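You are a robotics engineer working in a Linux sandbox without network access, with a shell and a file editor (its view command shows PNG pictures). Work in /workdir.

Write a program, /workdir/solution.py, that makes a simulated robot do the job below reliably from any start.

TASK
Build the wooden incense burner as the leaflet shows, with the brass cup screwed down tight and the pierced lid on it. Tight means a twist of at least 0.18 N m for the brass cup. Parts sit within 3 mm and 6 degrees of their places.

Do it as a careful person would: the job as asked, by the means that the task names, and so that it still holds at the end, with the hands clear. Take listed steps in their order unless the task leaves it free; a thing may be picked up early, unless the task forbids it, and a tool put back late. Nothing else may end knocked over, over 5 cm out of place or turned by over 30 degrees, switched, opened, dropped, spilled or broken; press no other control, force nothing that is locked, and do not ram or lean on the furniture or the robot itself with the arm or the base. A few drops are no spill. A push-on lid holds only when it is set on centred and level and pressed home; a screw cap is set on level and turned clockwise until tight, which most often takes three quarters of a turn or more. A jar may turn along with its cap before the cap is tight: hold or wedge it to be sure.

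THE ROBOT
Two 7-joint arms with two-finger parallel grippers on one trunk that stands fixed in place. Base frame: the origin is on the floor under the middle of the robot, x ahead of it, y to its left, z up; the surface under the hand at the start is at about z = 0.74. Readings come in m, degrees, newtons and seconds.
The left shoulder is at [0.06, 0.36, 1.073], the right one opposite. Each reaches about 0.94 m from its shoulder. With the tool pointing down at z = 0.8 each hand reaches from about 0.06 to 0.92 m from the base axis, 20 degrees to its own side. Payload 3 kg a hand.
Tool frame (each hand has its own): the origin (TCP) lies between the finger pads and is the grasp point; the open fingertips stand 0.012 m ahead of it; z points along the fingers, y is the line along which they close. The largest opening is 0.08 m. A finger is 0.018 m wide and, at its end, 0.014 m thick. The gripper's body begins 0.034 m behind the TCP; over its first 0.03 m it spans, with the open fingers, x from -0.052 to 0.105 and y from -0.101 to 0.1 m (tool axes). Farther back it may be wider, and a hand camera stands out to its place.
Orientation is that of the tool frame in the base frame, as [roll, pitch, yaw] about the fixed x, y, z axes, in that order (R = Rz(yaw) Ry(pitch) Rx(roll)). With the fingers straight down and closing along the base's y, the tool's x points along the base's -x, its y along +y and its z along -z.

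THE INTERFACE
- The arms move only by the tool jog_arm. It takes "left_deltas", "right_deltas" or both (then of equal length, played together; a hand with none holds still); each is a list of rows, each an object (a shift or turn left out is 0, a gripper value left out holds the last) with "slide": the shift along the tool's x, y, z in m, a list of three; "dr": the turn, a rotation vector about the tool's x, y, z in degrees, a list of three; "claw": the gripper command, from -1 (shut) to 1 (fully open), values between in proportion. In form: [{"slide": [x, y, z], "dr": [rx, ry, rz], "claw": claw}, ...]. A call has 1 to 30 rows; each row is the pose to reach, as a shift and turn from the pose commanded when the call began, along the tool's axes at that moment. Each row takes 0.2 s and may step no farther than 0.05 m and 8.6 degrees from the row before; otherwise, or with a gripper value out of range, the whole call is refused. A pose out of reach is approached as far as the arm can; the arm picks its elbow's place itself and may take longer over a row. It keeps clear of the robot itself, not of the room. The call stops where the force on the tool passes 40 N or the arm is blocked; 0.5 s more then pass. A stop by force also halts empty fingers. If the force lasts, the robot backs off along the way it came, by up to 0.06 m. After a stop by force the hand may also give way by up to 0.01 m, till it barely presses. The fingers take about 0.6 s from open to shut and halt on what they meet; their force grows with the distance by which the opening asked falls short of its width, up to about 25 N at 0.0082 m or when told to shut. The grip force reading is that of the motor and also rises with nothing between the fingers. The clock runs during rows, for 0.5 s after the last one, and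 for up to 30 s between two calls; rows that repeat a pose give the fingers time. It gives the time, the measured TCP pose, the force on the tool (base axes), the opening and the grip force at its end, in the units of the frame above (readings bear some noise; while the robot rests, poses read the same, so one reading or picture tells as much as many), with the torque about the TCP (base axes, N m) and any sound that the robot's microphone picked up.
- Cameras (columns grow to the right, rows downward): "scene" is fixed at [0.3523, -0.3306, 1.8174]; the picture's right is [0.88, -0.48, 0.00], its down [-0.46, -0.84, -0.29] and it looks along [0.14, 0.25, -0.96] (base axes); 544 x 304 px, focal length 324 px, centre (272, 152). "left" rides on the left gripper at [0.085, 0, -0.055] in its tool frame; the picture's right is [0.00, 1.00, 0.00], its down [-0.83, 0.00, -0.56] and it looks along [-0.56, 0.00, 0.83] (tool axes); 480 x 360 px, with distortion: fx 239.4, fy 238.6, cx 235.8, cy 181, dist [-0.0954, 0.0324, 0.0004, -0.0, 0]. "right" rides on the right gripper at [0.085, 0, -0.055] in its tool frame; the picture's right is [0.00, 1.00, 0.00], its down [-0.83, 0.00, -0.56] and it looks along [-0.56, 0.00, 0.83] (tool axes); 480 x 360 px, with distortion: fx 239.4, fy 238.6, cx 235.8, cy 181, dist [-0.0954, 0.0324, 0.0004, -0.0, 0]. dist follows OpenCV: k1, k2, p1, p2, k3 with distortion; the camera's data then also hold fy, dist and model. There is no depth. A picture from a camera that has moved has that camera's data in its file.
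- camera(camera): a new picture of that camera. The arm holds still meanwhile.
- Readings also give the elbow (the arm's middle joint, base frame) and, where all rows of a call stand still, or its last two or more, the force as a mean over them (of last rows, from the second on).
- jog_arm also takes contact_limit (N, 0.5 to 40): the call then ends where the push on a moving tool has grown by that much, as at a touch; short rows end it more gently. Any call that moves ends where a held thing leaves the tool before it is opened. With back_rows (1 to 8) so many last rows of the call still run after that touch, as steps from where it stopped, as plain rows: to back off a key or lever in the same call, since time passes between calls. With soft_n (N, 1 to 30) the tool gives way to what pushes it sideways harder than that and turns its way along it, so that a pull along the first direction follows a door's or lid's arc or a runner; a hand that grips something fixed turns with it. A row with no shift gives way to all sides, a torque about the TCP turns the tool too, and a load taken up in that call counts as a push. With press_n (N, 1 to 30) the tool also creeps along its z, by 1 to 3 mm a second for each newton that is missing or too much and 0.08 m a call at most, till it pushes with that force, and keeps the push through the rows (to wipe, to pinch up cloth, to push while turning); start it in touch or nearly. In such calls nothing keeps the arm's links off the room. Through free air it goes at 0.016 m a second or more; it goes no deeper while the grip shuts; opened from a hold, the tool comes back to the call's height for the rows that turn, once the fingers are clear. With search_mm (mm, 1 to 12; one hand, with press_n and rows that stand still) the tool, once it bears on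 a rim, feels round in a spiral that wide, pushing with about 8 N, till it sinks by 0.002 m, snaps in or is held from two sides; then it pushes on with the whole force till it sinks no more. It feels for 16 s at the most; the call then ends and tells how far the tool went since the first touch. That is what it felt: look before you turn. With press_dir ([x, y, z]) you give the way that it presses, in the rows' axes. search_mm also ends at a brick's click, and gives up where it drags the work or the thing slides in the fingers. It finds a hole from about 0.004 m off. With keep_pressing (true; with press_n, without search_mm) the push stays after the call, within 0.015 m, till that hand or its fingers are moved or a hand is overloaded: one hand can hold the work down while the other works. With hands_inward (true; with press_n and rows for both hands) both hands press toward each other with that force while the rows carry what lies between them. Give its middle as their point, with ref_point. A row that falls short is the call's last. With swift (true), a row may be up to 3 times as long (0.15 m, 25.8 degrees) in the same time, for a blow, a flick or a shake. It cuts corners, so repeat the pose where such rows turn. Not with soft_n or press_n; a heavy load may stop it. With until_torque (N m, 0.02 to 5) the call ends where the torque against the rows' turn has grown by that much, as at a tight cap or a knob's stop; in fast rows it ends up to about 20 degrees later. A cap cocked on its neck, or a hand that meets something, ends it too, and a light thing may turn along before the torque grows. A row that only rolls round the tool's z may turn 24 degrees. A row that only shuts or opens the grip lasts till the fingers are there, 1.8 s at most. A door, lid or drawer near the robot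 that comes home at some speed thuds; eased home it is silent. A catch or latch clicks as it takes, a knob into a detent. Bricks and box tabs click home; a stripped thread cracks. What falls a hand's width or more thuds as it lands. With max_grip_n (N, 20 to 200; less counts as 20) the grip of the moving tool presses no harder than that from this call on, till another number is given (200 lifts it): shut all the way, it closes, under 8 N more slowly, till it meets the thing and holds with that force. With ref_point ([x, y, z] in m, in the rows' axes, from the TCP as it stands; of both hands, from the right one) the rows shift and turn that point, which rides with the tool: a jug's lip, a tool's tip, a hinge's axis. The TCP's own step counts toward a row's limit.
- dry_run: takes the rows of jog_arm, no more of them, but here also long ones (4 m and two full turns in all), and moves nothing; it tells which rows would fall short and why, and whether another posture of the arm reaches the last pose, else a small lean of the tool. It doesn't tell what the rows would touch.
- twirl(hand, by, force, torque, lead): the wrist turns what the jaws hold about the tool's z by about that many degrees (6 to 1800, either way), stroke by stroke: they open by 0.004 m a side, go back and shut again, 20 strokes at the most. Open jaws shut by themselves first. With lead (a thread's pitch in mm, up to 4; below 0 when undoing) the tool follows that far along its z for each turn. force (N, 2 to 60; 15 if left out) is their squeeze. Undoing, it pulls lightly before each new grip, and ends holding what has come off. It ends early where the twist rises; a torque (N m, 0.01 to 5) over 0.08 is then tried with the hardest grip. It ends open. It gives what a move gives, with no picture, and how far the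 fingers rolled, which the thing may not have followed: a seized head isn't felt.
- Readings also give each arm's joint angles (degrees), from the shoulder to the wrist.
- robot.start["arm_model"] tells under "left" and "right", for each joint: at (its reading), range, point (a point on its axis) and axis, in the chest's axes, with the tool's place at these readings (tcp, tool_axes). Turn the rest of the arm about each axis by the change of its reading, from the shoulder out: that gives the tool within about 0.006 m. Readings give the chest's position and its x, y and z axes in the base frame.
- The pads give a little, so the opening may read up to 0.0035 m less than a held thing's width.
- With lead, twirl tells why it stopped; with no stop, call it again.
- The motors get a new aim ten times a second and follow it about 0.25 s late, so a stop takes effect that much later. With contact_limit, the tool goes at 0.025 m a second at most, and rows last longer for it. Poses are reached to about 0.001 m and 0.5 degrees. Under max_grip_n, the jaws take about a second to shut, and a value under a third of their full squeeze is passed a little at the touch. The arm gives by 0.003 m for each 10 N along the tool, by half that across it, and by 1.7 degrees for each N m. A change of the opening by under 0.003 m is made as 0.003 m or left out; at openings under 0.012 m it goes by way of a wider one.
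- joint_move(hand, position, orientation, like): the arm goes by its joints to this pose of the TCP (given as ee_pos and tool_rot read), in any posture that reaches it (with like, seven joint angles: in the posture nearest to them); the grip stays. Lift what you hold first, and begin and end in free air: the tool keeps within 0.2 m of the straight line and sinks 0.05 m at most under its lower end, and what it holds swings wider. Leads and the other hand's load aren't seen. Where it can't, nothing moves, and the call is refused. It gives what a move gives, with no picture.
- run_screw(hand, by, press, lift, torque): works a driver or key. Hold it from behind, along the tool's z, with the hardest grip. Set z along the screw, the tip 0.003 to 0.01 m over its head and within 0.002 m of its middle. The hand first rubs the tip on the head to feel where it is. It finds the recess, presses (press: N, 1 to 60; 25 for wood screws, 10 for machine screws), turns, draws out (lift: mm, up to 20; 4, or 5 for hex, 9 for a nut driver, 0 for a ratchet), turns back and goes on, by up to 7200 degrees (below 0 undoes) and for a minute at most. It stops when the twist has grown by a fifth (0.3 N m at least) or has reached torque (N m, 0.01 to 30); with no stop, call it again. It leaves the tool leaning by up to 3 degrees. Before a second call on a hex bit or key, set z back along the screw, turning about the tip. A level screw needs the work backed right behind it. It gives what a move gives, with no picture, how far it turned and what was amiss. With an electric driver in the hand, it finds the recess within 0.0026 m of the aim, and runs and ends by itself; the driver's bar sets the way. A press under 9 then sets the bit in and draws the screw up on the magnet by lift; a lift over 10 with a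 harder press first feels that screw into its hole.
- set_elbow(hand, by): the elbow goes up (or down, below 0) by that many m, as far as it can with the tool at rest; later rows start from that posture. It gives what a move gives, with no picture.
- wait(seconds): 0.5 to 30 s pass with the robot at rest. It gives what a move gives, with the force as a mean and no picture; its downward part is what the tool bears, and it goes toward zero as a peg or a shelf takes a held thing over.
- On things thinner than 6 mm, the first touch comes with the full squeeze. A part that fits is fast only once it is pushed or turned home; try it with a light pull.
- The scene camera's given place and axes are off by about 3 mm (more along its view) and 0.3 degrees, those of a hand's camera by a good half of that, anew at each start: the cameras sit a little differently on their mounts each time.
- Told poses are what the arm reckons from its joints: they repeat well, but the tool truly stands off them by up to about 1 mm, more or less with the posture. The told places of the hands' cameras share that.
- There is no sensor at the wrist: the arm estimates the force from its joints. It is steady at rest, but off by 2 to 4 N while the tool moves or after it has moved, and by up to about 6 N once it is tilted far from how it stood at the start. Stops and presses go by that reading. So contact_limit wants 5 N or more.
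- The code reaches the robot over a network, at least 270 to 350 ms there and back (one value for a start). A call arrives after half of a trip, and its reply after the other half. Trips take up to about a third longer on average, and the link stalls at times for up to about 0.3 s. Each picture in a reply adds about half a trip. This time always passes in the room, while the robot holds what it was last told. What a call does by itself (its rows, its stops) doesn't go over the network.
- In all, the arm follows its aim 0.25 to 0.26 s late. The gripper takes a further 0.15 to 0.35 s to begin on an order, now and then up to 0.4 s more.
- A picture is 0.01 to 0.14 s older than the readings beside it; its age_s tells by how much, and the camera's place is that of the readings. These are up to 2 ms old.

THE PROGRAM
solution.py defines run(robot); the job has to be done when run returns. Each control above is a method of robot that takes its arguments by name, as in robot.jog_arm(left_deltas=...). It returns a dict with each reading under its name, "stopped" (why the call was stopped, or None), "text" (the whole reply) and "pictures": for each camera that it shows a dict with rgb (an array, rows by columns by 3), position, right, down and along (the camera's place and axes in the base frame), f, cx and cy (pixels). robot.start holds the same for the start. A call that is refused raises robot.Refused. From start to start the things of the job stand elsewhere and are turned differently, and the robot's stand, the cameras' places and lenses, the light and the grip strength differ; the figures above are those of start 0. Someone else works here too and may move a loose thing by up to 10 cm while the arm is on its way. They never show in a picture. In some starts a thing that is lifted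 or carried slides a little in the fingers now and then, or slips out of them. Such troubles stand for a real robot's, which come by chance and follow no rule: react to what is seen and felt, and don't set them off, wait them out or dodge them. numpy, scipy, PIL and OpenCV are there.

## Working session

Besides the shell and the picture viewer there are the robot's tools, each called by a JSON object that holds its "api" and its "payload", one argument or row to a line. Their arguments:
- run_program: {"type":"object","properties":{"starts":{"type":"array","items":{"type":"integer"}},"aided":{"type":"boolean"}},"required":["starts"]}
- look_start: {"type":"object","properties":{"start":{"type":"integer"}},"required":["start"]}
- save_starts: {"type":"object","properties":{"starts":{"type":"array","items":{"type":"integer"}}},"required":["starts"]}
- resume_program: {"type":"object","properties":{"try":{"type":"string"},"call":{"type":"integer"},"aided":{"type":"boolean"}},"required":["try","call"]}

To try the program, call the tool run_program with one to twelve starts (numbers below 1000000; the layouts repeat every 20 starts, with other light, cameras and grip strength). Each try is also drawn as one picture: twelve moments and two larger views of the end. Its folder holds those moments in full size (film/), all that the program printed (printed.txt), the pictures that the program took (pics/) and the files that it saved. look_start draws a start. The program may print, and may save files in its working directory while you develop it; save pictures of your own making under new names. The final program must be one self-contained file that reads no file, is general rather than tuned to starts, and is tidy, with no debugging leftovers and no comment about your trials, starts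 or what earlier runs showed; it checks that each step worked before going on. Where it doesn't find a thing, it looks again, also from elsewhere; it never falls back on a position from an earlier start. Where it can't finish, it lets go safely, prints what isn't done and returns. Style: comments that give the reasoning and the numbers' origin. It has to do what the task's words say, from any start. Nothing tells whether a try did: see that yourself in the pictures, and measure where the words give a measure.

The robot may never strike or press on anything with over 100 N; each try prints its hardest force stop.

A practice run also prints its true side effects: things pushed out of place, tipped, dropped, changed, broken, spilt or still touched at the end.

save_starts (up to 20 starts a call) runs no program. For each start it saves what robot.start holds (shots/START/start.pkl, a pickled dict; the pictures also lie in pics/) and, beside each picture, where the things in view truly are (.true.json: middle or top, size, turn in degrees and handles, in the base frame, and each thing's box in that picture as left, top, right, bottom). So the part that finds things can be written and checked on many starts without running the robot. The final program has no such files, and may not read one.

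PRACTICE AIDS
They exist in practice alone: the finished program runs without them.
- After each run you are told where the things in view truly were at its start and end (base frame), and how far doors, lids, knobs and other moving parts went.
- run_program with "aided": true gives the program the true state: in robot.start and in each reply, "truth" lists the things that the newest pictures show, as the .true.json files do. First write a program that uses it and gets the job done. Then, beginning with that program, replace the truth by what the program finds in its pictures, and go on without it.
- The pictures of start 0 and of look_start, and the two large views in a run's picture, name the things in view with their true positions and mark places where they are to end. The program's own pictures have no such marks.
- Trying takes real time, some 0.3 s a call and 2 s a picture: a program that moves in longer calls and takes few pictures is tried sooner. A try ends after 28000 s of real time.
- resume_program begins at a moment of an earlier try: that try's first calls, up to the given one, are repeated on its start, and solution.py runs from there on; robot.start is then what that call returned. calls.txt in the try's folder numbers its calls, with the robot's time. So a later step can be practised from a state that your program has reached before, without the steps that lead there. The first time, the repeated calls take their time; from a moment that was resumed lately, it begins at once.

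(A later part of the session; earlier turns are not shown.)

```bash
cd /workdir && sed -n 520,1010p solution.py
```

```text
    """
    x, thick, front, back = PAD
    points, outward = [], []
    for side in (-1, 1):
        inner, outer = side * (view.opening / MM / 2 + np.array([0, thick]))
        for a, b, out in (((x, outer, front), (x, outer, back), (0, side, 0)),
                          ((x, outer, back), (-x, outer, back), (0, side, 0)),
                          ((x, inner, front), (x, outer, front), UP),
                          ((-x, inner, back), (-x, outer, back), -UP)):
            points += list(np.linspace(a, b, 12)[2:-2])
            outward += [out] * 8
    grid = np.mgrid[-8:9, -8:9, -8:9].reshape(3, -1).T
    brightness = view.tones[..., 0].copy()
    best = np.zeros(3)
    for step in (1.0, 0.2):
        shifts = best + step * grid
        dark, light = (sample(brightness, view.project(view.tool(
            (points + gap * np.array(outward) - shifts[:, None]) * MM))) for gap in (-0.5, 0.5))
        best = shifts[np.tanh((light - dark) / 3).sum(1).argmax()]
    return best * MM


def fringe(mask):
    gap = cv2.distanceTransform((mask == 0).astype(np.uint8), cv2.DIST_L2, 3)
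    return (gap > 1.5) & (gap < 6)


def silhouettes(view, things):
    """A picture of the first thing's materials, with OTHER for the rest and for the fingers."""
    quads, _, stuff, owner = view.front_faces(things)
    corners = (view.project(quads + view.pose.p) * 16).round().astype(np.int32)
    canvas = np.zeros(view.free.shape, np.uint8)
    for k in np.argsort(-length(quads).max(1)):
        cv2.fillConvexPoly(canvas, corners[k], OTHER if owner[k] else int(stuff[k]), shift=4)
    canvas[view.free == 0] = OTHER
    return canvas


def colour_agreement(view, thing, others):
    """Near 1 if the thing's pixels show its materials and the pixels round it don't."""
    canvas = silhouettes(view, [thing, *others])
    own = (canvas > 0) & (canvas < OTHER)
    if own.sum() < 40:
        return 0.0
    inside = sum(view.likeness[kind][canvas == kind].sum() for kind in view.likeness) / own.sum()
    outside = (view.likeness[thing.shape.stuff[0]] * (canvas == 0))[fringe(own)].mean()
    return float(ramp(inside, 0.3, 0.8) * ramp(outside, 0.8, 0.1))


def measure(view, thing, freedom, others=(), reaches=(8, 4, 2)):
    """A fit whose score also counts the colours and how much of the thing is in the picture."""
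    thing = fit([view], thing, freedom, others, reaches)
    if thing.score:
        thing.score *= colour_agreement(view, thing, others) * ramp(view.share_of(thing), 0.1, 0.4)
    return thing


def measure_held(view, shape, grip, others):
    """A part between the fingers, which was last seen at grip (its pose in the tool's frame)."""
    def fitted(freedom, reaches, drop=0):
        start = Thing(shape, (view.tool @ grip).raised(-drop * MM))
        return fit([view], start, freedom, others, reaches, view.tool)

    # A picture tells a small, shiny part's lean only to 3 degrees, whereas it stood exactly
    # upright when it was gripped: it takes a much better fit to believe that it has swung.
    doubt = 0.12 if shape.stuff[0] == BRASS else -0.02
    guesses = [(fitted(HELD_FAST, (4, 2)), 0)]
    guesses += [(fitted(HELD_SLID, (12, 5, 2), drop), 0.03) for drop in range(-12, 25, 6)]
    guesses += [(fitted(HELD_SWUNG, (14, 8, 4, 2), drop), doubt) for drop in (0, 8, 16)]
    return max(guesses, key=lambda guess: guess[0].score - guess[1])[0]


# ---------------------------------------------------------------- searching a whole picture

# The part of the table that either hand reaches, as a grid of 5 mm cells.
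CELL = 5 * MM
GRID = np.stack(np.meshgrid(np.arange(0.15, 0.95, CELL), np.arange(-0.7, 0.7, CELL), [TABLE_Z],
                            indexing="ij"), axis=-1)[:, :, 0]


def from_above(view, image, height=0.0):
    uv = view.project(GRID + UP * height)
    return sample(image, uv) * view.shows(uv)


def blobs(view, image, height, width):
    """Places on the table where a patch of about that width stands out in image."""
    plan = from_above(view, image, height)
    sigma = width / CELL / 3
    contrast = cv2.GaussianBlur(plan, (0, 0), sigma) - cv2.GaussianBlur(plan, (0, 0), 2.5 * sigma)
    ground = cv2.GaussianBlur(from_above(view, view.ground, height), (0, 0), 2.5 * sigma)
    peaks = (ground > 0.1) & (contrast > 0.12) & (contrast == cv2.dilate(contrast, np.ones((9, 9))))
    return GRID[peaks][np.argsort(-contrast[peaks])][:, :2]


def convex_mask(view, shape, pose):
    hull = cv2.convexHull(view.project(pose(shape.body)).astype(np.float32))
    return cv2.fillConvexPoly(np.zeros_like(view.free), (hull * 16).astype(np.int32), 1, shift=4)


def unexplained(view, things):
    """The pixels that show neither the fingers nor any of the things."""
    if not things:
        return view.free > 0
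    return cv2.dilate(silhouettes(view, things), np.ones((5, 5), np.uint8)) == 0


def evidence_for(shape, view, pixels):
    """Above 0 where those pixels have the shape's colour, below where they don't."""
    return (view.likeness[shape.stuff[0]] - 0.45) * pixels


def cover(evidence, shape, pose_at, place, angles):
    """Shifts and turns a shape until it covers the most evidence (a picture for each view)."""
    def pose(q):
        return pose_at(q[:len(place)] * MM, *q[len(place):])

    def worth(q):
        masks = {view: convex_mask(view, shape, pose(q)) for view in evidence}
        return sum(cv2.mean(evidence[view], mask)[0] * cv2.countNonZero(mask)
                   for view, mask in masks.items())

    best = np.r_[place / MM, angles]
    most = worth(best)
    for size in (12, 6, 3, 1.5):
        for step in np.tile(np.eye(len(best)) * size, (len(place) + (size > 6), 1)):
            for guess in (best + step, best - step):
                value = worth(guess)
                if value > most:
                    most, best = value, guess
    return most, pose(best)


def detect(view, shape, width, attitudes, others=(), freedom=ON_TABLE):
    """Every place where the shape may rest on the table in one of the attitudes (yaw, tilt)."""
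    pixels = unexplained(view, others)
    evidence = {view: evidence_for(shape, view, pixels)}
    found = []
    height = min(shape.dots[:, 2].mean(), width / 2)
    for xy in blobs(view, view.likeness[shape.stuff[0]] * pixels, height, width)[:5]:
        covers = [cover(evidence, shape, partial(shape.resting, tilt=tilt), xy, [yaw])
                  for yaw, tilt in attitudes]
        for worth, pose in sorted(covers, key=lambda entry: -entry[0])[:3]:
            # The ground round it tells a real part from those printed on the leaflet.
            mask = convex_mask(view, shape, pose)
            around = fringe(mask) & pixels
            on_ground = view.ground[around].sum() / max(around.sum(), 1)
            if worth > 0 and on_ground > 0.25:
                rough = Thing(shape, pose)
                found += [measure(view, start, MEASURED, others, (4, 2))
                          for start in (rough, fit([view], rough, freedom, others, (12, 6)))]
                # On a pillar 10 pixels wide, gleams outshine the edges: its colour has to do.
                if width < 0.04 and length(pose.p - view.pose.p) < 0.48:
                    agreement = (colour_agreement(view, rough, others) * ramp(on_ground, 0.4, 0.7)
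                                 * ramp(pixels[mask > 0].mean(), 0.3, 0.6))
                    found.append(Thing(shape, pose, FOUND + 0.2 * (agreement - 0.65)))
    # Tilted at will and half out of the picture, a model fits the room's furniture too.
    found = [thing for thing in found if thing.pose.tilt < 3 or view.share_of(thing) > 0.75]
    return sorted(found, key=lambda thing: -thing.score)


def triangulate(views, sightings, lookalikes, others):
    """A part's pose in space from several pictures, to about 2 mm and 2 degrees.

    A sighting is a camera's place and the part as fitted from there on the table's level;
    if it lies higher, it is nearer on the same line of sight.
    """
    def pose_at(seen, middle, yaw, tilt):
        R = turn(UP, yaw) @ turn(np.cross(UP, seen.pose.axis), tilt) @ seen.pose.R
        return Pose(middle, R) @ Pose(-shape.middle)

    shape = sightings[0][1].shape
    evidence = {view: evidence_for(shape, view, unexplained(view, lookalikes)) for view in views}
    covers = [cover(evidence, shape, partial(pose_at, seen),
                    seen.middle + unit(eye - seen.middle) * nearer * MM, [0, 0])
              for eye, seen in sightings for nearer in (0, 20, 40, 60)]
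    _, pose = max(covers, key=lambda entry: entry[0])
    return fit(views, Thing(shape, pose), LOOSE, others, (10, 5, 2)).pose


# ---------------------------------------------------------------- the hands

class Setback(Exception):
    """A step didn't work out; it is begun again, with a fresh look and a fresh grip."""


class Moved(Setback):
    """A thing isn't where it was seen last; what the hand holds is still held well."""


DOWN = np.diag([-1.0, 1.0, -1.0])
HIGH = 0.30          # TCP height at which the hand passes over the 0.265 m leaflet
REACH = 0.72         # from the shoulder, level; beyond it the fingers barely point down
TOUCH_N = 12         # the force reading jumps by up to 6 N where a move turns back
# By the arm's model, the wrist joint lies so far behind the TCP and so far off the tool's axis.
WRIST_BACK, WRIST_ASIDE = 0.207, 0.088
WRIST_RADIUS = 0.06  # its housing, as the scene camera shows it


def hand_pose(p, yaw, lean=(0, 0, 0)):
    """Fingers down with the camera behind them, then leant (a rotation vector) and yawed."""
    return Pose(p, turn(UP, yaw) @ rotmat(lean) @ DOWN)


def yaw_and_lean(pose):
    yaw = Pose(R=swing(pose.axis, -UP) @ pose.R).yaw
    return yaw, rotvec(turn(UP, -yaw) @ pose.R @ DOWN)


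def hand_boxes(opening):
    """Lower and upper corners, in the tool's frame, of boxes round the half of a hand at +y."""
    y = opening / MM / 2
    return np.array([[(-9, y, -8), (9, y + 15, 12)],             # fingertip
                     [(-10.5, y + 8, -22), (10.5, y + 24, -8)],  # finger
                     [(-10.5, y + 8, -36), (10.5, y + 27, -22)],
                     [(-32, 0, -110), (32, 101, -34)],           # palm
                     [(-52, 0, -260), (52, 50, -45)],            # wrist and its plug
                     [(0, 0, -90), (105, 30, -40)]]) * MM        # camera


def clearance(tool, opening, points):
    """The smallest gap between a hand and the points or the table."""
    low, high = hand_boxes(opening).transpose(1, 0, 2)
    local = tool.inverse()(points[length(points - tool.p) < 0.3])[:, None]
    local[..., 1] = abs(local[..., 1])
    beyond = np.maximum(low - local, local - high)
    gaps = length(np.maximum(beyond, 0)) + np.minimum(beyond.max(-1), 0)
    x, y, z = tool.R[2]
    heights = tool.height + np.minimum(low * [x, -abs(y), z], high * [x, -abs(y), z]).sum(1)
    wrist = tool.height - WRIST_BACK * z - WRIST_ASIDE * np.hypot(x, y) - WRIST_RADIUS
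    return min(gaps.min(initial=1), heights.min(), wrist)


class Hand:
    """One arm with its gripper and camera, moved by poses in the base frame."""

    def __init__(self, robot, name):
        self.robot, self.name, self.reply = robot, name, robot.start
        self.side = 1 if name == "left" else -1
        self.shoulder = np.add(self.reply["chest position"],
                               self.reply["arm_model"][name]["point"][0])
        self.aim, self.samples = self.pose, 1
        self.mount_errors = []
        self.view_of(self.reply["pictures"][name])

    def reading(self, key):
        return self.reply[f"{self.name}_{key}"]

    @property
    def pose(self):
        angles = self.reading("tool_rot")
        return Pose(self.reading("ee_pos"), Rotation.from_euler("xyz", angles, True).as_matrix())

    @property
    def width(self):
        return self.reading("grip_width")

    def view_of(self, picture):
        """Any picture of the open fingers high above the table also calibrates the camera."""
        if not self.mount_errors or (self.width > 0.078 and self.pose.height > 0.25):
            self.mount_errors.append(mount_error(View(picture, self.pose, self.width)))
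        return View(picture, self.pose, self.width, np.median(self.mount_errors, axis=0))

    def look(self):
        return self.view_of(self.robot.camera(camera=self.name)["pictures"][self.name])

    def stretch(self, pose):
        return length((pose.p - self.shoulder)[:2])

    def middle_yaw(self, pose):
        """The yaw at which the last joint is in the middle of its range of +-164 degrees."""
        return bearing(pose.p - self.shoulder) - 45 * self.side

    def wrist_turn(self, pose):
        return wrap(yaw_and_lean(pose)[0] - self.middle_yaw(pose))

    def wrist_gap(self, tool, points):
        """The gap between the wrist's housing and the points, to about 30 mm."""
        centre = tool(-UP * WRIST_BACK)
        # The joint's axis is square to the way to the elbow, which is over the shoulder, and the
        # forearm joins it from one side.
        axis = unit(np.cross(tool.axis, self.shoulder + 0.25 * UP - centre))
        joint = centre + WRIST_ASIDE * np.cross(axis, tool.axis)
        gaps = [length(points - end).min(initial=1) for end in (joint, joint + 0.09 * axis)]
        return min(gaps) - WRIST_RADIUS

    def path(self, start, goal, step):
        """A straight way on which the wrist turns through its middle, never past its stop."""
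        a, b = (np.r_[pose.p, self.middle_yaw(pose) + self.wrist_turn(pose), yaw_and_lean(pose)[1]]
                for pose in (start, goal))
        stations = [a, b]
        if abs(b[3] - a[3]) > 45:        # a hand that leans far is righted while it turns
            stations[1:1] = [np.r_[q[:4], 0, 0, 0] for q in (a, b) if length(q[4:]) > 30]
        poses = []
        for a, b in zip(stations, stations[1:]):
            angle = abs(b[3] - a[3]) + length(b[4:] - a[4:])
            count = int(max(length(b[:3] - a[:3]) / step, angle / 8)) + 1    # 8.6 are allowed
            poses += [hand_pose(q[:3], q[3], q[4:]) for q in np.linspace(a, b, count + 1)[1:]]
        return poses

    def rows(self, poses, opening=None):
        claw = {} if opening is None else {"claw": opening / 0.04 - 1}
        steps = [self.aim.inverse() @ pose for pose in poses]
        return {f"{self.name}_deltas": [{"slide": step.p.round(6).tolist(),
                                         "dr": rotvec(step.R).round(4).tolist(), **claw}
                                        for step in steps]}

    def play(self, poses, opening=None, **options):
        """Runs through the poses; tells why it was stopped, or None."""
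        for first in range(0, len(poses), 20):       # no call turns by more than half a circle
            part = poses[first:first + 20]
            self.reply = self.robot.jog_arm(**self.rows(part, opening), **options)
            self.aim, stopped = part[-1], self.reply["stopped"]
            if stopped:
                break
        self.follow_aim(bool(stopped) or "press_n" in options)
        if stopped and "left the tool" in stopped:
            raise Setback("the part slipped out of the fingers")
        return stopped

    def follow_aim(self, loaded):
        """Rows count from the commanded pose, which isn't told: average the readings for it."""
        miss = self.aim.inverse() @ self.pose
        self.samples = 0 if loaded or length(miss.p) > 4 * MM else self.samples + 1
        share = 1 / np.clip(self.samples, 1, 6)
        self.aim = self.aim @ Pose(share * miss.p, rotmat(share * rotvec(miss.R)))

    def go(self, goal, opening=None, step=0.04, **options):
        """A move through free air, which has to arrive."""
        stopped = self.play(self.path(self.aim, goal, step), opening, **options)
        if stopped or length(self.pose.p - goal.p) > 15 * MM:
            raise Setback(f"the {self.name} hand didn't get through ({stopped or 'out of reach'})")

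    def creep(self, goal):
        self.go(goal, step=5 * MM, contact_limit=TOUCH_N)

    def feel(self, goal, limit=TOUCH_N):
        """Goes on at 10 mm a second until it touches; tells whether it did."""
        return bool(self.play(self.path(self.aim, goal, 2 * MM), contact_limit=limit))

    def grip(self, opening):
        self.play([self.aim], opening)

    def rise(self, height, aside=(0, 0, 0)):
        """20 mm slowly, as a peg may have to leave its hole; then aside at 45 degrees, and up."""
        start = self.aim
        if height > start.height + 5 * MM:
            clear = start.at_height(min(height, start.height + 20 * MM))
            away = clear.shifted(aside).raised(length(aside))
            if self.play(self.path(start, clear, 5 * MM) + self.path(clear, away, 0.02)
                         + self.path(away, away.at_height(height), 0.03)):
                raise Setback(f"the {self.name} hand is caught")

    def travel(self, goal, opening=None):
        self.rise(min(goal.height, 0.24))            # above the finished burner, 0.219 m high
        self.go(goal, opening)

    def reaches(self, *goals):
        poses = [self.aim.at_height(max(self.aim.height, goals[0].height))]
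        for goal in goals:
            poses += self.path(poses[-1], goal, 0.04)[::-4][::-1]
        return "every row is in reach" in self.robot.dry_run(**self.rows(poses[:30]))["text"]

    def park(self):
        """Beside the work, out of the other arm's way."""
        goal = hand_pose([0.42, 0.5 * self.side, TABLE_Z + HIGH], 0)
        if length(self.pose.p - goal.p) > 0.02:
            self.travel(goal)

    def unwind(self):
        """Leant grips can leave the upper arm swung far round, where it is near its stops."""
        first, _, third, *_ = self.reading("joint angles")
        if max(abs(first), abs(third)) > 100:
            self.park()
            with suppress(self.robot.Refused):       # then it has to do as it is
                self.reply = self.robot.joint_move(
                    hand=self.name, position=self.reading("ee_pos"),
                    orientation=self.reading("tool_rot"),
                    like=self.robot.start[f"{self.name}_joint angles"])
                self.follow_aim(True)


# ---------------------------------------------------------------- what stands on the table

# The width of each thing's patch of colour, and the yaws from which a search for it sets out.
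SEARCHES = {"burner": (0.11, (0, 30, 60)), "crown": (0.11, (0, 30, 60)),
            "rack": (0.1, (0, 45, 90, 135)), "cup": (0.05, (0,)), "lid": (0.05, (0,)),
            "pillar": (0.03, ())}
# The tilts at which a part that has fallen can come to rest, by itself or leaning on something.
TUMBLED = {"pillar": (0, 90), "crown": (15, 35, 55, 75), "cup": (71, 90, 165, 180),
           "lid": (100, 117)}
LYING, UPSIDE_DOWN = 40, 150         # the tilts from which on a part counts as that
# What a part's lowest point can rest on: the table, a hole in the rack, the rack, the foot.
FLOORS = np.array([0, 16, 26, 56]) * MM


class Table:
    """The things last seen on the table, by name; "burner" is the foot and all that is on it."""

    def __init__(self):
        self.shapes = {name: SHAPES.get(name, SHAPES["foot"]) for name in SEARCHES}
        self.sought = set(SEARCHES)
        self.things = {}
        self.last_seen = {}      # also holds the things that have since been lost from sight
        self.racked = []         # the pillars that stand in the rack
        self.tumbled = set()     # names of parts that may have fallen
        self.white = np.zeros(GRID.shape[:2], bool)
        self.paint = np.zeros(GRID.shape[:2], bool)

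    def lookalikes(self, name):
        """The other things of wood or brass, whose pixels might be taken for that part's."""
        return self.racked + [thing for other, thing in self.things.items()
                              if other not in ("rack", name)]

    def bare_rack(self):
        """The rack without its pillars, as a list that is empty while it is out of sight."""
        return [Thing(SHAPES["bare rack"], thing.pose)
                for name, thing in self.things.items() if name == "rack"]

    def others(self, name=None):
        return self.lookalikes(name) + (self.bare_rack() if name != "rack" else [])

    def may_lean(self, name):
        """Only the crown is large enough for one picture to tell its tilt, to about a degree."""
        return name == "crown" and name in self.tumbled

    def update(self, view, wanted=None, held=()):
        """Takes in a picture.  The wanted thing is forgotten unless this picture shows it."""
        self.white |= from_above(view, view.white) > 0.5
        self.paint |= from_above(view, view.paint) > 0.5
        before, things = self.things, {}
        # Things of one size and colour compete for a place; the large may hide the small.
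        for rivals in (("burner", "crown", "rack"), ("cup", "lid")):
            screens = [*held, *things.values()]
            claims = [(name, thing) for name in rivals if name in self.sought for thing
                      in self.candidates(view, name, before.get(name), name == wanted, screens)]
            for name, thing in sorted(claims, key=lambda claim: -claim[1].score):
                taken = any(length((thing.middle - things[other].middle)[:2])
                            < 0.3 * (SEARCHES[name][0] + SEARCHES[other][0])
                            for other in things if other in rivals)
                if name not in things and not taken:
                    things[name] = thing
        self.things = things
        if "rack" not in things:
            self.racked = []
        for rack in self.bare_rack():
            view.ground = np.maximum(view.paint, convex_mask(view, rack.shape, rack.pose))
            # From afar some pillars are missed, so they are only counted anew for a reason.
            if (wanted in ("rack", "pillar") and view.share_of(rack) > 0.3 or not self.racked
                    or length(rack.pose.p - before["rack"].pose.p) > 8 * MM):
                self.racked = [pillar for pillar in pillars_in(view, rack, RACK_SEATS, held)
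                               if pillar.score > FOUND]
        if "pillar" in self.sought & self.tumbled:
            old = before.get("pillar")
            strays = self.candidates(view, "pillar", old, wanted == "pillar", held)
            # Should there be two of them, keep to one.
            same = [new for new in strays if old and length(new.middle - old.middle) < 0.05]
            if strays:
                things["pillar"] = max(same or strays, key=lambda stray: stray.score)
        self.last_seen.update(things)

    def candidates(self, view, name, old, wanted, screens):
        """The places where a thing may be now; old is where it was, if that is known."""
        width, yaws = SEARCHES[name]
        attitudes = [(yaw, 0) for yaw in yaws]
        if name in self.tumbled:
            attitudes += [(yaw, tilt) for tilt in TUMBLED.get(name, ())
                          for yaw in range(0, 360 if tilt % 180 else 1, 45)]
            if name in ("crown", "pillar"):          # else taken as a piece of what they touch
                screens = [*screens, *self.lookalikes(name)]
        freedom = LOOSE if self.may_lean(name) else ON_TABLE
        found = detect(view, self.shapes[name], width, attitudes, screens, freedom)
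        if name == "burner" and name in self.last_seen:
            found = [self.right_way_round(view, thing, screens) for thing in found[:3]]
        if old:
            screens = [*screens, *self.others(name)]
            start = grounded(self.shapes[name], old.pose)
            found.append(measure(view, start, MEASURED, screens, WIDE))
            in_sight = (view.share_of(old) > 0.95 and length(old.middle - view.pose.p) < 0.42
                        and not (screens and view.hidden(old.middle[None], screens)[0]))
            if not (wanted or in_sight):
                found.append(old)
        return [thing for thing in found if thing.score > FOUND]

    def right_way_round(self, view, burner, screens):
        """Of the square foot's four turns: where its pillars show, or else nearest the last."""
        turns = [measure(view, Thing(burner.shape, burner.pose @ Pose(R=turn(UP, angle))),
                         MEASURED, screens, (4, 2)) for angle in (0, 90, 180, 270)]
        yaw = self.last_seen["burner"].pose.yaw
        return max(turns, key=lambda thing: thing.score - abs(wrap(thing.pose.yaw - yaw)) / 2000)
```

```bash
cd /workdir && sed -n 1010,1400p solution.py
```

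```text
    def refit(self, view, name, others=()):
        """Measures a thing close up that may have turned on the spot; None if it isn't there."""
        old = grounded(self.shapes[name], self.things[name].pose)
        for angle in (0, -12, -24, 12, -36, 24, -48, 36):
            start = Thing(old.shape, old.pose @ Pose(R=turn(UP, angle)))
            seen = measure(view, start, MEASURED, others, WIDE)
            if seen.score > FOUND:
                self.things[name] = self.last_seen[name] = seen
                return seen
        return None

    def close_up(self, view, name, thing):
        """Measures a loose part just before it is gripped."""
        screens = [other for other in self.others(name) if other is not thing]
        if self.may_lean(name):
            thing = fit([view], thing, LOOSE, screens, WIDE)
        start = grounded(thing.shape, thing.pose)
        seen = measure(view, start, ON_TABLE, screens, WIDE)
        if name != "crown":
            seen.pose = without_spin(seen.pose, start.pose)
        return seen

    def remove(self, name, part):
        self.things.pop(name, None)
        self.racked = [other for other in self.racked if length(other.middle - part.middle) > 0.01]

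    def model_burner(self, shape):
        self.shapes["burner"] = self.last_seen["burner"].shape = shape

    def add_to_burner(self, name, seat):
        self.model_burner(self.shapes["burner"] + SHAPES[name].placed(seat))

    def leaflet(self):
        """Points on its face, which rises from the white patch's front, 30 degrees backward."""
        # What has paint all round it is a gleam on some other thing.
        sheet = (self.white & ~binary_fill_holes(self.paint)).astype(np.uint8)
        sheet = cv2.morphologyEx(sheet, cv2.MORPH_OPEN, np.ones((2, 5), np.uint8))
        columns = np.flatnonzero(sheet.any(0))
        edge = GRID[sheet.argmax(0)[columns], columns]
        return np.concatenate([edge + [0.55 * h, 0, h] for h in np.arange(0, 0.27, 0.02)])

    def obstacles(self, without=None):
        points = [thing.pose(thing.shape.dots) for thing in self.others() if thing is not without]
        return np.concatenate([self.leaflet(), *points])

    def free_spots(self):
        """Places on the paint, 40 mm apart, well off its edges and 0.11 m from everything."""
        bare = cv2.blur(self.paint.astype(np.float32), (31, 31)) > 0.75
        bare &= (GRID[..., 0] > 0.37) & (abs(GRID[..., 1]) < 0.48)
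        spots = GRID[::8, ::8][bare[::8, ::8]]
        return spots[KDTree(self.obstacles()[:, :2]).query(spots[:, :2])[0] > 0.11]


def grounded(shape, pose):
    """The thing set exactly on its floor, and exactly upright or lying if it is nearly so.

    That keeps errors from adding up from fit to fit.
    """
    upright = 3 if shape is SHAPES["crown"] else 15
    for axis, slack in ((UP, upright), (unit(pose.axis * [1, 1, 0]), 6), (-UP, 6)):
        if axis @ pose.axis > np.cos(np.radians(slack)):
            pose = Pose(pose.p, swing(pose.axis, axis) @ pose.R)
    gaps = TABLE_Z + FLOORS - pose(shape.corners)[:, 2].min()
    return Thing(shape, pose.raised(min(gaps, key=abs)))


def pillars_in(view, base, seats, held=()):
    """A pillar fitted to each seat; where there is none, its score stays under 0.1."""
    places = [Thing(SHAPES["pillar"], base.pose @ seat) for seat in seats]
    return [measure(view, place, SEATED, [base, *held, *(p for p in places if p is not place)])
            for place in places]


# ---------------------------------------------------------------- ways to grip

# Height and width of the pillar's upper collar, of the cup's wall above the crown's rim and
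# of the lid's knob.
HOLDS = {"pillar": (56 * MM, 17 * MM), "cup": (44 * MM, 53 * MM), "lid": (44 * MM, 15 * MM)}
# More holds on a part that lies: where along it (mm), how far askew to either side, the most
# that it is wide there (mm), and how unwelcome the hold is because it is less sure.
LYING_HOLDS = {"pillar": [(56, 0, 17, 40), (56, 35, 30, 60), (35, 90, 70, 70)],
               "cup": [(44, 0, 53, 40), (40, 20, 66, 60)],
               "lid": [(44, 0, 15, 40), (11, 0, 55, 40), (14, 30, 60, 60), (20, 60, 60, 140)]}
# Tilts from which a part that is let go on the table still falls back upright.
RIGHTS_ITSELF = {"pillar": (0,), "crown": (0,), "cup": (0, 15), "lid": (0, 20, 38)}

# A pose of the tool with the jaws' opening on the way there, how unwelcome it is, the width
# that the jaws should find or the seat that the part should get to, and how far aside of it
# the hand comes down and goes up.
Option = namedtuple("Option", "tool opening penalty width seat aside",
                    defaults=(0, 0, None, np.zeros(3)))


def backed(tool, by):
    return tool @ Pose(-UP * by)


def above(option, height):
    return option.tool.shifted(option.aside).at_height(height)


def difference(a, b):
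    """Millimetres plus degrees between two poses."""
    return length(a.p - b.p) / MM + length(rotvec(a.R.T @ b.R))


def room(option, points):
    """The hand's least clearance at an option and on the way to it."""
    tool = option.tool
    away = tool.shifted(option.aside).raised(length(option.aside))
    way = [tool, backed(tool, 0.035), backed(tool, 0.07), tool.raised(0.02), away.raised(0.04),
           away.raised(0.09)]
    return min(clearance(pose, option.opening, points) for pose in way)


def grasp(tool, width, penalty):
    return Option(tool, min(width + 20 * MM, 0.08), penalty, width)


def grasps(name, pose):
    if name == "crown":
        # The crown is wider than the jaws, so they pinch a wall, which flares by 21.5 degrees.
        return [grasp(pose @ hand_pose(turn(UP, yaw) @ [0, 46.5 * side * MM, 32 * MM], yaw,
                                       (-21.5 * side, 0, 0)), 8 * MM, 0)
                for yaw in range(0, 360, 90) for side in (-1, 1)]
    height, width = HOLDS[name]
    if pose.tilt > UPSIDE_DOWN:
        # Only the cup can stand on its head.  Any nearer its rim, the palm would meet its base.
        return [grasp(hand_pose(pose(UP * 26 * MM), yaw, (0, lean, 0)), width, 45 - lean)
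                for yaw in range(0, 360, 15) for lean in (45, 25, 0, -25)]
    if pose.tilt > LYING:
        return lying_grasps(name, pose)
    # Slantwise to the rack, the next pillar is neither in the fingers' nor in the camera's way.
    yaws = (55, 125, 235, 305) if name == "pillar" and pose.height > 0.01 else range(0, 360, 15)
    return [grasp(pose @ hand_pose(UP * height, yaw, (0, lean, 0)), width, abs(lean))
            for yaw in yaws for lean in (0, -22, 22)]


def lying_grasps(name, pose):
    """A hand that leans toward a lying part's top can stand it up by leaning the other way.

    Where there is no room for that, any other grip at least fetches it out into the open.
    """
    def over(point, yaw, lean):
        tool = hand_pose(point, yaw, (0, lean, 0))
        lowest = abs(tool.R[2]) @ [9, 0, 12] * MM        # the corner of a fingertip
        floor = max(tool.height - width / 2, 0) if name == "pillar" else 0
        return tool.at_height(max(tool.height, floor + lowest + 1.3 * MM))

    height, width = HOLDS[name]
    found = []
    for end in (pose, pose @ END_OVER_END) if name == "pillar" else (pose,):
        yaw = bearing(end.axis)
        found.append(grasp(over(end(UP * height), yaw, 45), width, 0))
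        found += [grasp(over(end(UP * along * MM), yaw + skew + about, lean), span * MM,
                        penalty + abs(lean) / 3)
                  for along, angle, span, penalty in LYING_HOLDS[name] for skew in {-angle, angle}
                  for about in (0, 180) for lean in (0, -25, 25, -45, 45)]
    # The part's own body, such as the lid's rim, may be in the palm's way.
    body = pose(SHAPES[name].dots)
    found = [option for option in found if clearance(option.tool, option.opening, body) > MM]
    # Leaving along its own axis, a leant hand can draw a part out from under the crown.
    return [option._replace(aside=option.tool.axis * [-0.07, -0.07, 0]) for option in found]


# ---------------------------------------------------------------- building

# How far above its seat a part first meets the burner: the pillar's peg, the rod through the
# crown's floor, the rod in the cup's base, the lid's lip.
FIRST_TOUCH = {"pillar": 10 * MM, "crown": 25 * MM, "cup": 6 * MM, "lid": 7.5 * MM}
CUP_OPENING = 63 * MM    # any wider, and a finger beside the mounted cup meets the crown
HOLD_DOWN_N = 9          # so pressed, the burner only turns along at 0.5 N m; unpressed at 0.2
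TIGHT_NM = 0.22          # the 0.18 N m asked for, and some to spare
# Hand positions from which the cameras, tipped 15 degrees downward, cover the table.
LOOKOUTS = [(0.45, -0.33), (0.47, -0.08), (0.47, 0.18), (0.62, -0.45), (0.62, -0.2),
            (0.6, 0.05), (0.62, 0.38), (0.38, 0.35), (0.38, -0.2)]


class Builder:
    """Takes the leaflet's steps one by one, and keeps track of what is built and what is held."""

    def __init__(self, robot):
        self.hands = [Hand(robot, "left"), Hand(robot, "right")]
        self.hand = self.hands[1]    # one hand works at a time
        self.table = Table()
        self.holes = list(PILLAR_SEATS)
        self.later = ["crown", "cup", "screwing", "lid"]     # the leaflet's steps after the pillars
        self.counted = True          # whether it is certain which holes are empty
        self.part = None             # name of the part in the fingers
        self.grip = None             # its pose in the tool's frame
        self.taken = None            # the tool's pose when it was gripped
        self.misses = 0              # how often it has failed to go home
        self.chosen, self.failed = [], []    # the tool pose last chosen; those that led nowhere

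    def use(self, hand):
        left, right = self.hands
        (right if hand is left else left).park()
        self.hand = hand

    def hand_for(self, pose):
        if self.hand.stretch(pose) > REACH:
            self.use(min(self.hands, key=lambda hand: hand.stretch(pose)))
        return self.hand

    def lose(self, name):
        """A part isn't where it should be: it may have fallen, even onto the pillars."""
        self.table.tumbled.add(name)
        self.counted = False

    # ------------------------------------------------------------ looking

    def look(self, wanted=None):
        view = self.hand.look()
        self.table.update(view, wanted, [self.measure_grip(view)] if self.part else [])

    def measure_grip(self, view):
        held = measure_held(view, SHAPES[self.part], self.grip, list(self.table.things.values()))
        if self.hand.width < 2 * MM or held.score < 0.3:
            raise Setback(f"the {self.part} isn't where it should be in the fingers")
        before, self.grip = self.grip, view.tool.inverse() @ held.pose
        # A pillar that leans by 2 degrees wedges in its hole and springs out when it is let go.
        # No picture tells its lean that well, so one that has slid is stood down and taken anew.
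        if self.part == "pillar" and length(self.grip.p - before.p) > 3 * MM:
            raise Setback("the pillar has slid in the fingers")
        return held

    def search(self, name, found):
        """Looks from one place after another, the nearest first, until found() holds."""
        places = list(LOOKOUTS)
        if name == "pillar" and "rack" in self.table.things:
            places.append(tuple(self.table.things["rack"].middle[:2]))
        while not found():
            if not places:
                self.lose(name)
                raise Setback(f"the {name} is nowhere to be seen")
            x, y = min(places, key=lambda xy: length(xy - self.hand.pose.p[:2]))
            places.remove((x, y))
            pose = hand_pose([x, y, TABLE_Z + HIGH], 0, (0, 15, 0))
            if not self.part:
                self.use(self.hands[int(y < 0)])
            if self.hand.stretch(pose) < REACH:
                self.hand.travel(pose, None if self.part else 0.08)
                self.look()

    def find(self, name):
        self.search(name, lambda: name in self.table.things)
        return self.table.things[name]

    def look_at(self, point, side):
        """A picture of a point from within easy reach, with the wrist turned by side degrees."""
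        spot = Pose(point).at_height(self.carry_height() + 0.07)
        hand = self.hand_for(spot)
        stretch, outward = hand.stretch(spot), unit((spot.p - hand.shoulder) * [1, 1, 0])
        spot = spot.shifted(outward * (np.clip(stretch, 0.42, 0.68) - stretch))
        tool = hand_pose(spot.p, hand.middle_yaw(spot) + side * hand.side)
        hand.travel(tool @ Pose([0.04, 0, 0]), 0.08)
        return hand.look()

    def pin_down(self, name):
        """One picture doesn't tell if a fallen part lies on the table or higher up; three do."""
        table = self.table
        point, views, sightings = table.things[name].middle, [], []
        for side in (-40, 20, 80):
            views.append(self.look_at(point, side))
            table.update(views[-1], name)
            seen = table.things.get(name)
            if seen and length(seen.middle - point) < 0.07:
                sightings.append((views[-1].pose.p, seen))
        if not sightings:
            raise Moved(f"the {name} isn't where it seemed to be")
        pose = triangulate(views, sightings, table.lookalikes(name), table.others(name))
        if name == "pillar" and pose.tilt > 90:
            pose = pose @ END_OVER_END
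        table.things[name] = grounded(SHAPES[name], pose)

    def loose(self, name):
        """The known parts of that name that wait, in the order in which to take them."""
        strays = [thing for other, thing in self.table.things.items() if other == name]
        if name != "pillar":
            return strays
        burner = self.table.last_seen["burner"]
        racked = sorted(self.table.racked, key=lambda part: length(part.middle - burner.middle))
        # A stray comes first, unless it lies so near the rack's pillars that they are in the way.
        hemmed_in = any(stray.pose.tilt > LYING and length(stray.middle - part.middle) < 0.08
                        for stray in strays for part in racked)
        return racked + strays if hemmed_in else strays + racked

    # ------------------------------------------------------------ choosing the hand's pose

    def carry_height(self):
        """The height at which a held part's underside clears the burner, with room to slide."""
        return self.table.shapes["burner"].corners[:, 2].max() + 25 * MM

    def cost(self, option, points):
        """How unwelcome an option is, counted like millimetres of missing room."""
        hand, tool = self.hand, option.tool
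        wrist = hand.wrist_turn(tool)
        gap = room(option, points) if abs(wrist) < 135 else 0
        if gap <= 0:
            return np.inf
        # The elbow nears its stops unless the wrist is 0.4 to 0.72 m from the shoulder.
        strain = abs(length(backed(tool, WRIST_BACK).p - hand.shoulder) - 0.56) - 0.16
        failures = sum(difference(tool, failed) < 20 for failed in self.failed)
        # A far turn of the wrist takes the whole arm round with it, the more the hand leans.
        wound = abs(wrist - 25 * hand.side) / 25 * max(1, angle_between(tool.axis, -UP) / 8 - 2)
        cramped = 60 * ramp(hand.wrist_gap(tool, points), 0.03, 0)
        return (option.penalty - min(gap / MM, 20) + wound + cramped + 200 * max(strain, 0)
                + 30 * failures)

    def choose(self, options, height, without=None):
        """The best option that the hand can get to, down from that height; or None."""
        points = self.table.obstacles(without)
        ranked = sorted(((self.cost(option, points), option) for option in options),
                        key=lambda entry: entry[0])
        for cost, option in ranked[:40]:
            tool = option.tool
            if cost < np.inf and self.hand.reaches(above(option, height), backed(tool, 0.07), tool):
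                self.chosen = [tool]
                return option
        return None

    # ------------------------------------------------------------ picking up, setting down

    def fetch(self, name):
        """Takes a part; one that doesn't stand upright is first stood on the table."""
        for _ in range(4):
            if self.pick(name).pose.tilt < 2:
                return
            self.set_down()
        raise Setback(f"the {name} won't stand")

    def pick(self, name):
        """Grips a part and lifts it; gives the part as it stood."""
        thing, option = self.hover_over(name)
        racked = thing in self.table.racked
        thing, option = self.close_in(name, thing, option)
        hand = self.hand
        hand.creep(option.tool)
        hand.grip(0)
        lying = thing.pose.tilt > LYING and name != "crown"
        least = 4 * MM if lying else option.width - 6 * MM           # the pads give
        if not least < hand.width < option.width + 2 * MM:
            self.let_go(option.opening)
            self.table.tumbled.add(name)
            raise Setback(f"the fingers didn't close on the {name}")
        grip = hand.pose.inverse() @ thing.pose
        if lying and hand.width < 20 * MM:                           # it now lies along the pads
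            grip = Pose(R=swing(grip.axis, grip.axis * [1, 0, 1])) @ grip
        if name == "pillar" and grip.inverse().p[2] < 35 * MM:
            grip = grip @ END_OVER_END
        self.part, self.grip, self.taken = name, grip, hand.pose
        self.table.remove(name, thing)
        # Soon away from over the rack, where a falling pillar would knock the others about.
        hand.rise(self.carry_height() + 55 * MM, (-0.06, 0, 0) if racked else option.aside)
        return thing

    def hover_over(self, name):
        """Goes above a part and looks; follows it if someone has moved it meanwhile."""
        self.find("burner")
        self.search(name, lambda: self.loose(name))
        height = self.carry_height() + 30 * MM
        for _ in range(4):
            known = self.table.things.get(name)
            fallen = known and name != "crown" and (name == "pillar" or known.pose.tilt > LYING)
            if fallen:
                self.pin_down(name)
            thing, option = self.choose_grasp(name, height)
            self.hand.travel(above(option, height), option.opening)
            if fallen and thing not in self.table.racked:
                return thing, option
            self.look("rack" if thing in self.table.racked else name)
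            expected = thing.middle
            thing = min(self.loose(name), key=lambda p: length(p.middle - expected), default=None)
            if thing is None:
                break
            shift = (thing.middle - expected) * [1, 1, 0]
            option = option._replace(tool=option.tool.shifted(shift))
            if length(shift) < 8 * MM and room(option, self.table.obstacles(thing)) > 0:
                return thing, option
        raise Moved(f"the {name} isn't where it was")

    def choose_grasp(self, name, height):
        """Best with the hand that reaches both the part and the burner with ease."""
        for thing in self.loose(name):
            ends = thing.pose, self.table.last_seen["burner"].pose
            for hand in sorted(self.hands, key=lambda hand: max(map(hand.stretch, ends))):
                self.use(hand)
                option = self.choose(grasps(name, thing.pose), height, thing)
                if option:
                    return thing, option
```

```bash
cd /workdir && sed -n 1400,1785p solution.py
```

```text
                    return thing, option
        self.table.things.pop(name, None)
        raise Setback(f"neither hand has a free way to the {name}")

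    def close_in(self, name, thing, option):
        """A last look from 35 mm before the grip; gives the part and the grip as seen there."""
        self.hand.go(backed(option.tool, 70 * MM))
        self.hand.creep(backed(option.tool, 35 * MM))
        seen = self.table.close_up(self.hand.look(), name, thing)
        if seen.score < FOUND or length(seen.middle - thing.middle) > 8 * MM:
            raise Moved(f"the {name} isn't where it was")
        nearest = min(grasps(name, seen.pose), key=lambda new: difference(new.tool, option.tool))
        if difference(nearest.tool, option.tool) > 25:
            raise Moved(f"the {name} has turned")
        self.hand.go(backed(nearest.tool, 30 * MM))
        return seen, nearest

    def release_opening(self):
        return min(self.hand.width + 11 * MM, 0.08)

    def let_go(self, opening):
        self.part = None
        self.hand.grip(opening)
        self.hand.go(backed(self.hand.aim, 40 * MM), step=10 * MM)

    def ways_to_set_down(self, lean):
        """Poses of the hand, at that lean, in which the held part just touches a free spot."""
        hand = self.hand
        burner = self.table.last_seen["burner"].pose
        builder = min(self.hands, key=lambda other: other.stretch(burner))
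        spots = [spot for spot in self.table.free_spots()
                 if all(REACH / 2 < one.stretch(Pose(spot)) < REACH for one in (hand, builder))]
        corners = self.grip(SHAPES[self.part].corners)
        for spot in spots[::len(spots) // 24 + 1]:
            outward = unit((spot - hand.shoulder) * [1, 1, 0])
            way = length((spot - hand.pose.p)[:2])
            for yaw in range(0, 360, 30):
                tool = hand_pose(spot, yaw, lean)
                # Leaning outward, away from the shoulder, is what the wrist does best.
                yield Option(tool.raised(TABLE_Z - tool(corners)[:, 2].min()),
                             self.release_opening(), 20 * way - 10 * tool.axis @ outward)

    def choose_set_down(self, height):
        """Upright, or tilted no more than it recovers from; else where it can be stood up next."""
        lean = yaw_and_lean(self.grip.inverse())[1]
        for slack in RIGHTS_ITSELF[self.part]:
            eased = lean - unit(lean) * min(slack, length(lean))
            option = self.choose(self.ways_to_set_down(eased), height)
            if option:
                return option
        points = self.table.obstacles()
        options = []
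        lean = yaw_and_lean(self.taken)[1]
        if (self.taken @ self.grip).tilt > UPSIDE_DOWN:
            lean = (0, -30, 0)                           # onto its side, as far as the camera lets
        for option in self.ways_to_set_down(lean):
            next_grasp = grasps(self.part, option.tool @ self.grip)[0]
            options.append(option._replace(penalty=option.penalty + self.cost(next_grasp, points)))
        return self.choose(options, height)

    def set_down(self):
        """Puts the held part on a free spot of the table and looks how it stands."""
        hand, name = self.hand, self.part
        height = self.carry_height() + 55 * MM
        hand.rise(height)
        option = self.choose_set_down(height)
        if not option:
            raise Setback(f"there is no room to set the {name} down")
        hand.go(option.tool.at_height(height), step=0.03)
        hand.go(option.tool.raised(30 * MM))             # it may have slid down by that much
        hand.feel(option.tool.raised(-1.5 * MM), 8)
        self.table.tumbled.add(name)
        self.table.things[name] = Thing(SHAPES[name], option.tool @ self.grip)
        self.let_go(option.opening)
        hand.travel(hand_pose(option.tool.at_height(height).p, yaw_and_lean(option.tool)[0]))
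        self.look(name)
        hand.unwind()

    # ------------------------------------------------------------ joining

    def hover_at(self, seat):
        """Carries the part over a seat and looks; gives the seat, turned as suits the hand."""
        yaws = range(0, 360, 90) if self.part == "crown" else np.arange(22.5, 360, 45)
        seats = [seat @ Pose(R=turn(UP, yaw)) for yaw in yaws]
        if self.part != "crown":
            self.grip = without_spin(self.grip, Pose(R=DOWN))
        for _ in range(4):
            hold = self.grip.inverse()
            height = self.carry_height() + hold.p[2]
            self.hand.rise(height)
            pose = self.find("burner").pose
            option = self.choose([Option(pose @ seat @ hold, self.release_opening(), seat=seat)
                                  for seat in seats], height)
            if not option:
                raise Setback(f"held like this, the {self.part} can't be brought to its seat")
            self.hand.go(option.tool.at_height(height), step=0.03)
            self.look("burner")
            if "burner" in self.table.things:
                moved = (pose @ seat).inverse() @ self.table.things["burner"].pose @ seat
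                slid = length(self.grip.inverse().p - hold.p)
                if length(moved.p) < 8 * MM and abs(wrap(moved.yaw)) < 5 and slid < 5 * MM:
                    return option.seat
        raise Moved("the burner isn't where it was")

    def compare(self, seat):
        """The held part's pose and that of its seat, both from one new picture."""
        view = self.hand.look()
        held = self.measure_grip(view)
        seen = self.table.refit(view, "burner", [held])
        if not seen:
            raise Moved("the burner isn't where it was")
        # The burner stands level, whatever slight tilt its fit has taken on.
        goal = Pose((seen.pose @ seat).p, turn(UP, seen.pose.yaw) @ seat.R)
        return held.pose, goal if self.part == "crown" else without_spin(goal, held.pose)

    def align(self, seat):
        """Centres the part 5 mm above its first touch; gives the way down to its seat."""
        gap = FIRST_TOUCH[self.part] + 5 * MM
        self.hand.creep((self.table.things["burner"].pose @ seat).raised(gap) @ self.grip.inverse())
        # After a miss, aim 0.8 mm aside, another way each time, in case the picture misleads.
        aside = turn(UP, 137 * self.misses)[0] * 0.8 * MM * (self.misses > 1)
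        for _ in range(6):
            held, goal = self.compare(seat)
            shift, angles = goal.raised(gap).p + aside - held.p, rotvec(goal.R @ held.R.T)
            if length(shift[:2]) < 0.6 * MM and length(angles) < 0.7:
                return gap - shift[2]
            if length(shift[:2]) > 12 * MM:
                raise Moved("the burner isn't where it was")
            # The joints stick by about 0.5 mm and then overshoot, so go only most of the way.
            nudge = Pose(held.p + 0.8 * shift, rotmat(0.8 * angles) @ held.R) @ held.inverse()
            self.hand.go(nudge @ self.hand.aim, step=5 * MM)
        return gap - 0.2 * shift[2]

    def push_down(self, way):
        # The lid's blunt lip sticks on the cup's rim if it is 1 mm off; while it turns, it slides
        # in from 2 mm off.  Clockwise, so that it can't loosen the cup.
        spin = turn(UP, -45 if self.part == "lid" else 0)
        aim = self.hand.aim
        centre = aim(self.grip.p)
        self.hand.feel(Pose(centre, spin).raised(-way) @ aim.shifted(-centre))

    def join(self, seat):
        """Sets the held part into its seat and sees that it is home; keeps hold of it."""
        hand = self.hand
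        seat = self.hover_at(seat)
        way = self.align(seat)
        before = self.grip
        for _ in range(2):                           # a brush on the way can end a push early
            self.push_down(way + 3 * MM)             # 3 mm past the seat make a push of 10 N
            held, goal = self.compare(seat)
            way = held.height - goal.height
            centred = length((held.p - goal.p)[:2]) < 3 * MM and held.tilt < 4
            if way < 1.9 * MM or not centred:
                break
        if way >= 1.9 * MM or not centred:
            self.misses += 1
            raise Setback(f"the {self.part} didn't go home")
        self.misses = 0
        # If the seat has drawn the part's lower end aside, the hand follows to right it.
        drawn = hand.aim.R @ (self.grip.p - before.p) * [1, 1, 0]
        if length(drawn) > 0.8 * MM:
            hand.go(hand.aim.shifted(drawn))

    # ------------------------------------------------------------ checking

    def inspect(self, sides, extra=None):
        """Pictures of the burner, each with its fit; extra is a shape that may stand on it.

        A side is a turn of the wrist, or None for a picture from where the hand is.
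        """
        for side in sides:
            pose = self.find("burner").pose
            view = self.hand.look() if side is None else self.look_at(pose.p, side)
            burner = self.table.refit(view, "burner", [Thing(extra, pose)] if extra else [])
            if burner:
                yield view, burner
            else:
                self.table.update(view, "burner")

    def sits(self, name, seat, sides=(None, 50, -10, 20)):
        """Whether a part is seen in its seat; in doubt, the hand looks from other sides too."""
        for view, burner in self.inspect(sides, SHAPES[name].placed(seat)):
            goal = burner.pose @ seat
            part = fit([view], Thing(SHAPES[name], goal), SEATED, [burner])
            # The lid's outline also fits the open cup, but then the cup's inside shows through.
            least = max(0.4, shows_through(view, burner, part) + 0.15)
            if part.score > least and length(part.pose.p - goal.p) < 2.5 * MM:
                return True
        return False

    def confirm(self, name, seat):
        if not self.sits(name, seat):
            self.lose(name)
            raise Setback(f"the {name} didn't stay in its seat")

    def count_pillars(self):
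        """Sees which holes are empty: whatever falls on a pillar can knock it out."""
        self.table.model_burner(SHAPES["uncounted foot"])
        scores = []
        for view, foot in self.inspect((20, -20, 60)):
            pillars = pillars_in(view, Thing(SHAPES["foot"], foot.pose), PILLAR_SEATS)
            scores.append([pillar.score for pillar in pillars])
            holes = [seat for seat, best in zip(PILLAR_SEATS, np.max(scores, 0)) if best < 0.25]
            if holes == self.holes:
                break
            self.table.tumbled.add("pillar")
        if not scores:
            raise Moved("the burner isn't where it was")
        self.holes, self.counted = holes, True
        filled = [SHAPES["pillar"].placed(seat) for seat in PILLAR_SEATS if seat not in holes]
        self.table.model_burner(sum(filled, SHAPES["foot"]))

    # ------------------------------------------------------------ screwing

    def twist(self, angle):
        """Turns the cup clockwise, pressing down; gives the torque against the turn."""
        hand = self.hand
        steps = np.linspace(0, -angle, int(np.ceil(angle / 8)) + 1)[1:]
        poses = [Pose(hand.aim.p, turn(UP, step) @ hand.aim.R) for step in steps]
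        stopped = hand.play(poses, press_n=HOLD_DOWN_N)
        if stopped:
            raise Setback(f"the cup couldn't be turned ({stopped})")
        return hand.reading("moment")[2]

    def stroke_start(self):
        """The grip on the mounted cup, with the wrist wound back for a stroke of 240 degrees."""
        centre = self.find("burner").pose.at_height(SCREWED_DOWN.p[2] + 46 * MM)
        return hand_pose(centre.p, self.hand_for(centre).middle_yaw(centre) + 122)

    def look_at_cup(self):
        """Goes above the start of a stroke and measures the burner, following it if it moves."""
        for _ in range(4):
            tool = self.stroke_start()
            self.hand.travel(tool.raised(45 * MM), CUP_OPENING)
            view = self.hand.look()
            cup = Thing(SHAPES["cup"], self.table.things["burner"].pose @ SCREWED_DOWN)
            burner = self.table.refit(view, "burner", [cup])
            if not burner:
                self.table.update(view, "burner")
            elif length((burner.pose.p - tool.p)[:2]) < 8 * MM:
                return
        raise Moved("the burner isn't where it was")

    def grip_mounted_cup(self):
        tool = self.stroke_start()
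        self.hand.travel(tool.raised(28 * MM), CUP_OPENING)
        self.hand.creep(tool)
        self.hand.grip(0)
        if abs(self.hand.width - HOLDS["cup"][1]) > 7 * MM:
            raise Setback("the fingers didn't close on the cup")

    def stroke(self, free, step):
        """Turns the gripped cup in steps as far as the wrist goes; tells whether it resisted.

        free collects the torque readings while it turns freely, which give their zero.
        """
        hand = self.hand
        lowest = hand.pose.height - 4 * MM           # the fingers may slide down toward the crown
        while hand.wrist_turn(hand.pose) > -105 and hand.pose.height > lowest:
            torque = self.twist(step)
            # One reading is off by up to 0.25 N m, so the mean of eight has to bear it out.
            enough = TIGHT_NM + (np.median(free) if len(free) > 5 else 0.2)
            if torque < enough:
                free.append(torque)
                continue
            checks = [self.twist(2) for _ in range(8)]
            if np.mean(checks) > enough:
                return True
        return False

    def tighten(self):
        """Turns until the cup is felt to resist and is seen to drag the burner round with it.

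        If the burner stands too firmly for that, it has to resist in two strokes running.
        """
        free, resisted = [], 0
        self.look_at_cup()
        for _ in range(14):                          # twice the thread's four turns
            self.grip_mounted_cup()
            yaw = self.table.things["burner"].pose.yaw
            # Small steps once it has resisted, so as not to drag the burner far round.
            resisted = resisted + 1 if self.stroke(free, 4 if resisted else 16) else 0
            self.hand.grip(CUP_OPENING)
            self.look_at_cup()
            dragged = wrap(yaw - self.table.last_seen["burner"].pose.yaw, 90)
            if resisted and (abs(dragged) > 3 or resisted > 1):
                self.confirm("cup", SCREWED_DOWN)
                self.table.add_to_burner("cup", SCREWED_DOWN)
                return
        raise Setback("the cup doesn't get tight")

    # ------------------------------------------------------------ the leaflet's steps

    def put_on(self, name):
        """Fetches a part, joins it to the burner and lets go; gives its seat."""
        if not self.part:
            self.fetch(name)
        # The far holes first, so that no pillar stands between the camera and the next.
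        pose = self.table.last_seen["burner"].pose
        seat = SEATS.get(name) or max(self.holes, key=lambda hole: self.hand.stretch(pose @ hole))
        self.join(seat)
        self.let_go(min(self.release_opening(), CUP_OPENING))
        self.confirm(name, seat)
        return seat

    def add_pillar(self):
        seat = self.put_on("pillar")
        self.table.add_to_burner("pillar", seat)
        self.holes.remove(seat)
        self.counted = bool(self.holes)              # count them once more before the crown

    def add(self, name):
        # A part that got lost right over the burner may have dropped into its seat.
        missing = name in self.table.tumbled and not (self.part or self.loose(name))
        if not (missing and self.sits(name, SEATS[name], (20,))):
            self.put_on(name)
        if name != "cup":
            self.table.add_to_burner(name, SEATS[name])

    def todo(self):
        return ["pillar"] * len(self.holes) + self.later

    def advance(self):
        """Does the next step."""
        if not self.counted and "crown" in self.later:
            self.count_pillars()
        self.table.sought = {"burner", "rack", *self.todo()}
        if self.holes:
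            self.add_pillar()
        elif self.later[0] == "screwing":
            self.tighten()
            self.later.pop(0)
        else:
            self.add(self.later[0])
            self.later.pop(0)

    def back_off(self, keep_hold):
        """After a setback: up and clear of everything, and what is held goes on the table."""
        hand = self.hand
        if self.part:
            hand.grip(0)
            if hand.width < 2 * MM:
                self.lose(self.part)
                self.part = None
        if not self.part:
            hand.grip(self.release_opening())
        hand.rise(self.carry_height() + 60 * MM)
        if not self.part:
            self.look()
            hand.unwind()
        elif not keep_hold:
            self.set_down()

    def insist(self, step, *arguments):
        """Tries a step until it works, ten times at the most."""
        setback, self.failed = None, []
        for _ in range(10):
            try:
                if setback:
                    self.back_off(isinstance(setback, Moved))
                step(*arguments)
                return True
            except (Setback, self.hand.robot.Refused) as reason:
                print(f"Setback: {reason}.")
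                setback = reason
                self.failed += self.chosen
        return False

    def survey(self):
        self.search("whole kit", lambda: set(SEARCHES) - {"pillar"} <= set(self.table.things))

    def build(self):
        """Gives the steps that are not done."""
        going = self.insist(self.survey) or "burner" in self.table.last_seen
        for _ in range(16):                          # eight steps, and pillars that are knocked out
            if going and self.todo():
                going = self.insist(self.advance)
        if not going:
            self.insist(self.back_off, False)
        self.insist(self.hand.park)
        return self.todo()


def run(robot):
    todo = Builder(robot).build()
    print(f"Not done: {', '.join(todo)}." if todo else "The incense burner is built.")
```

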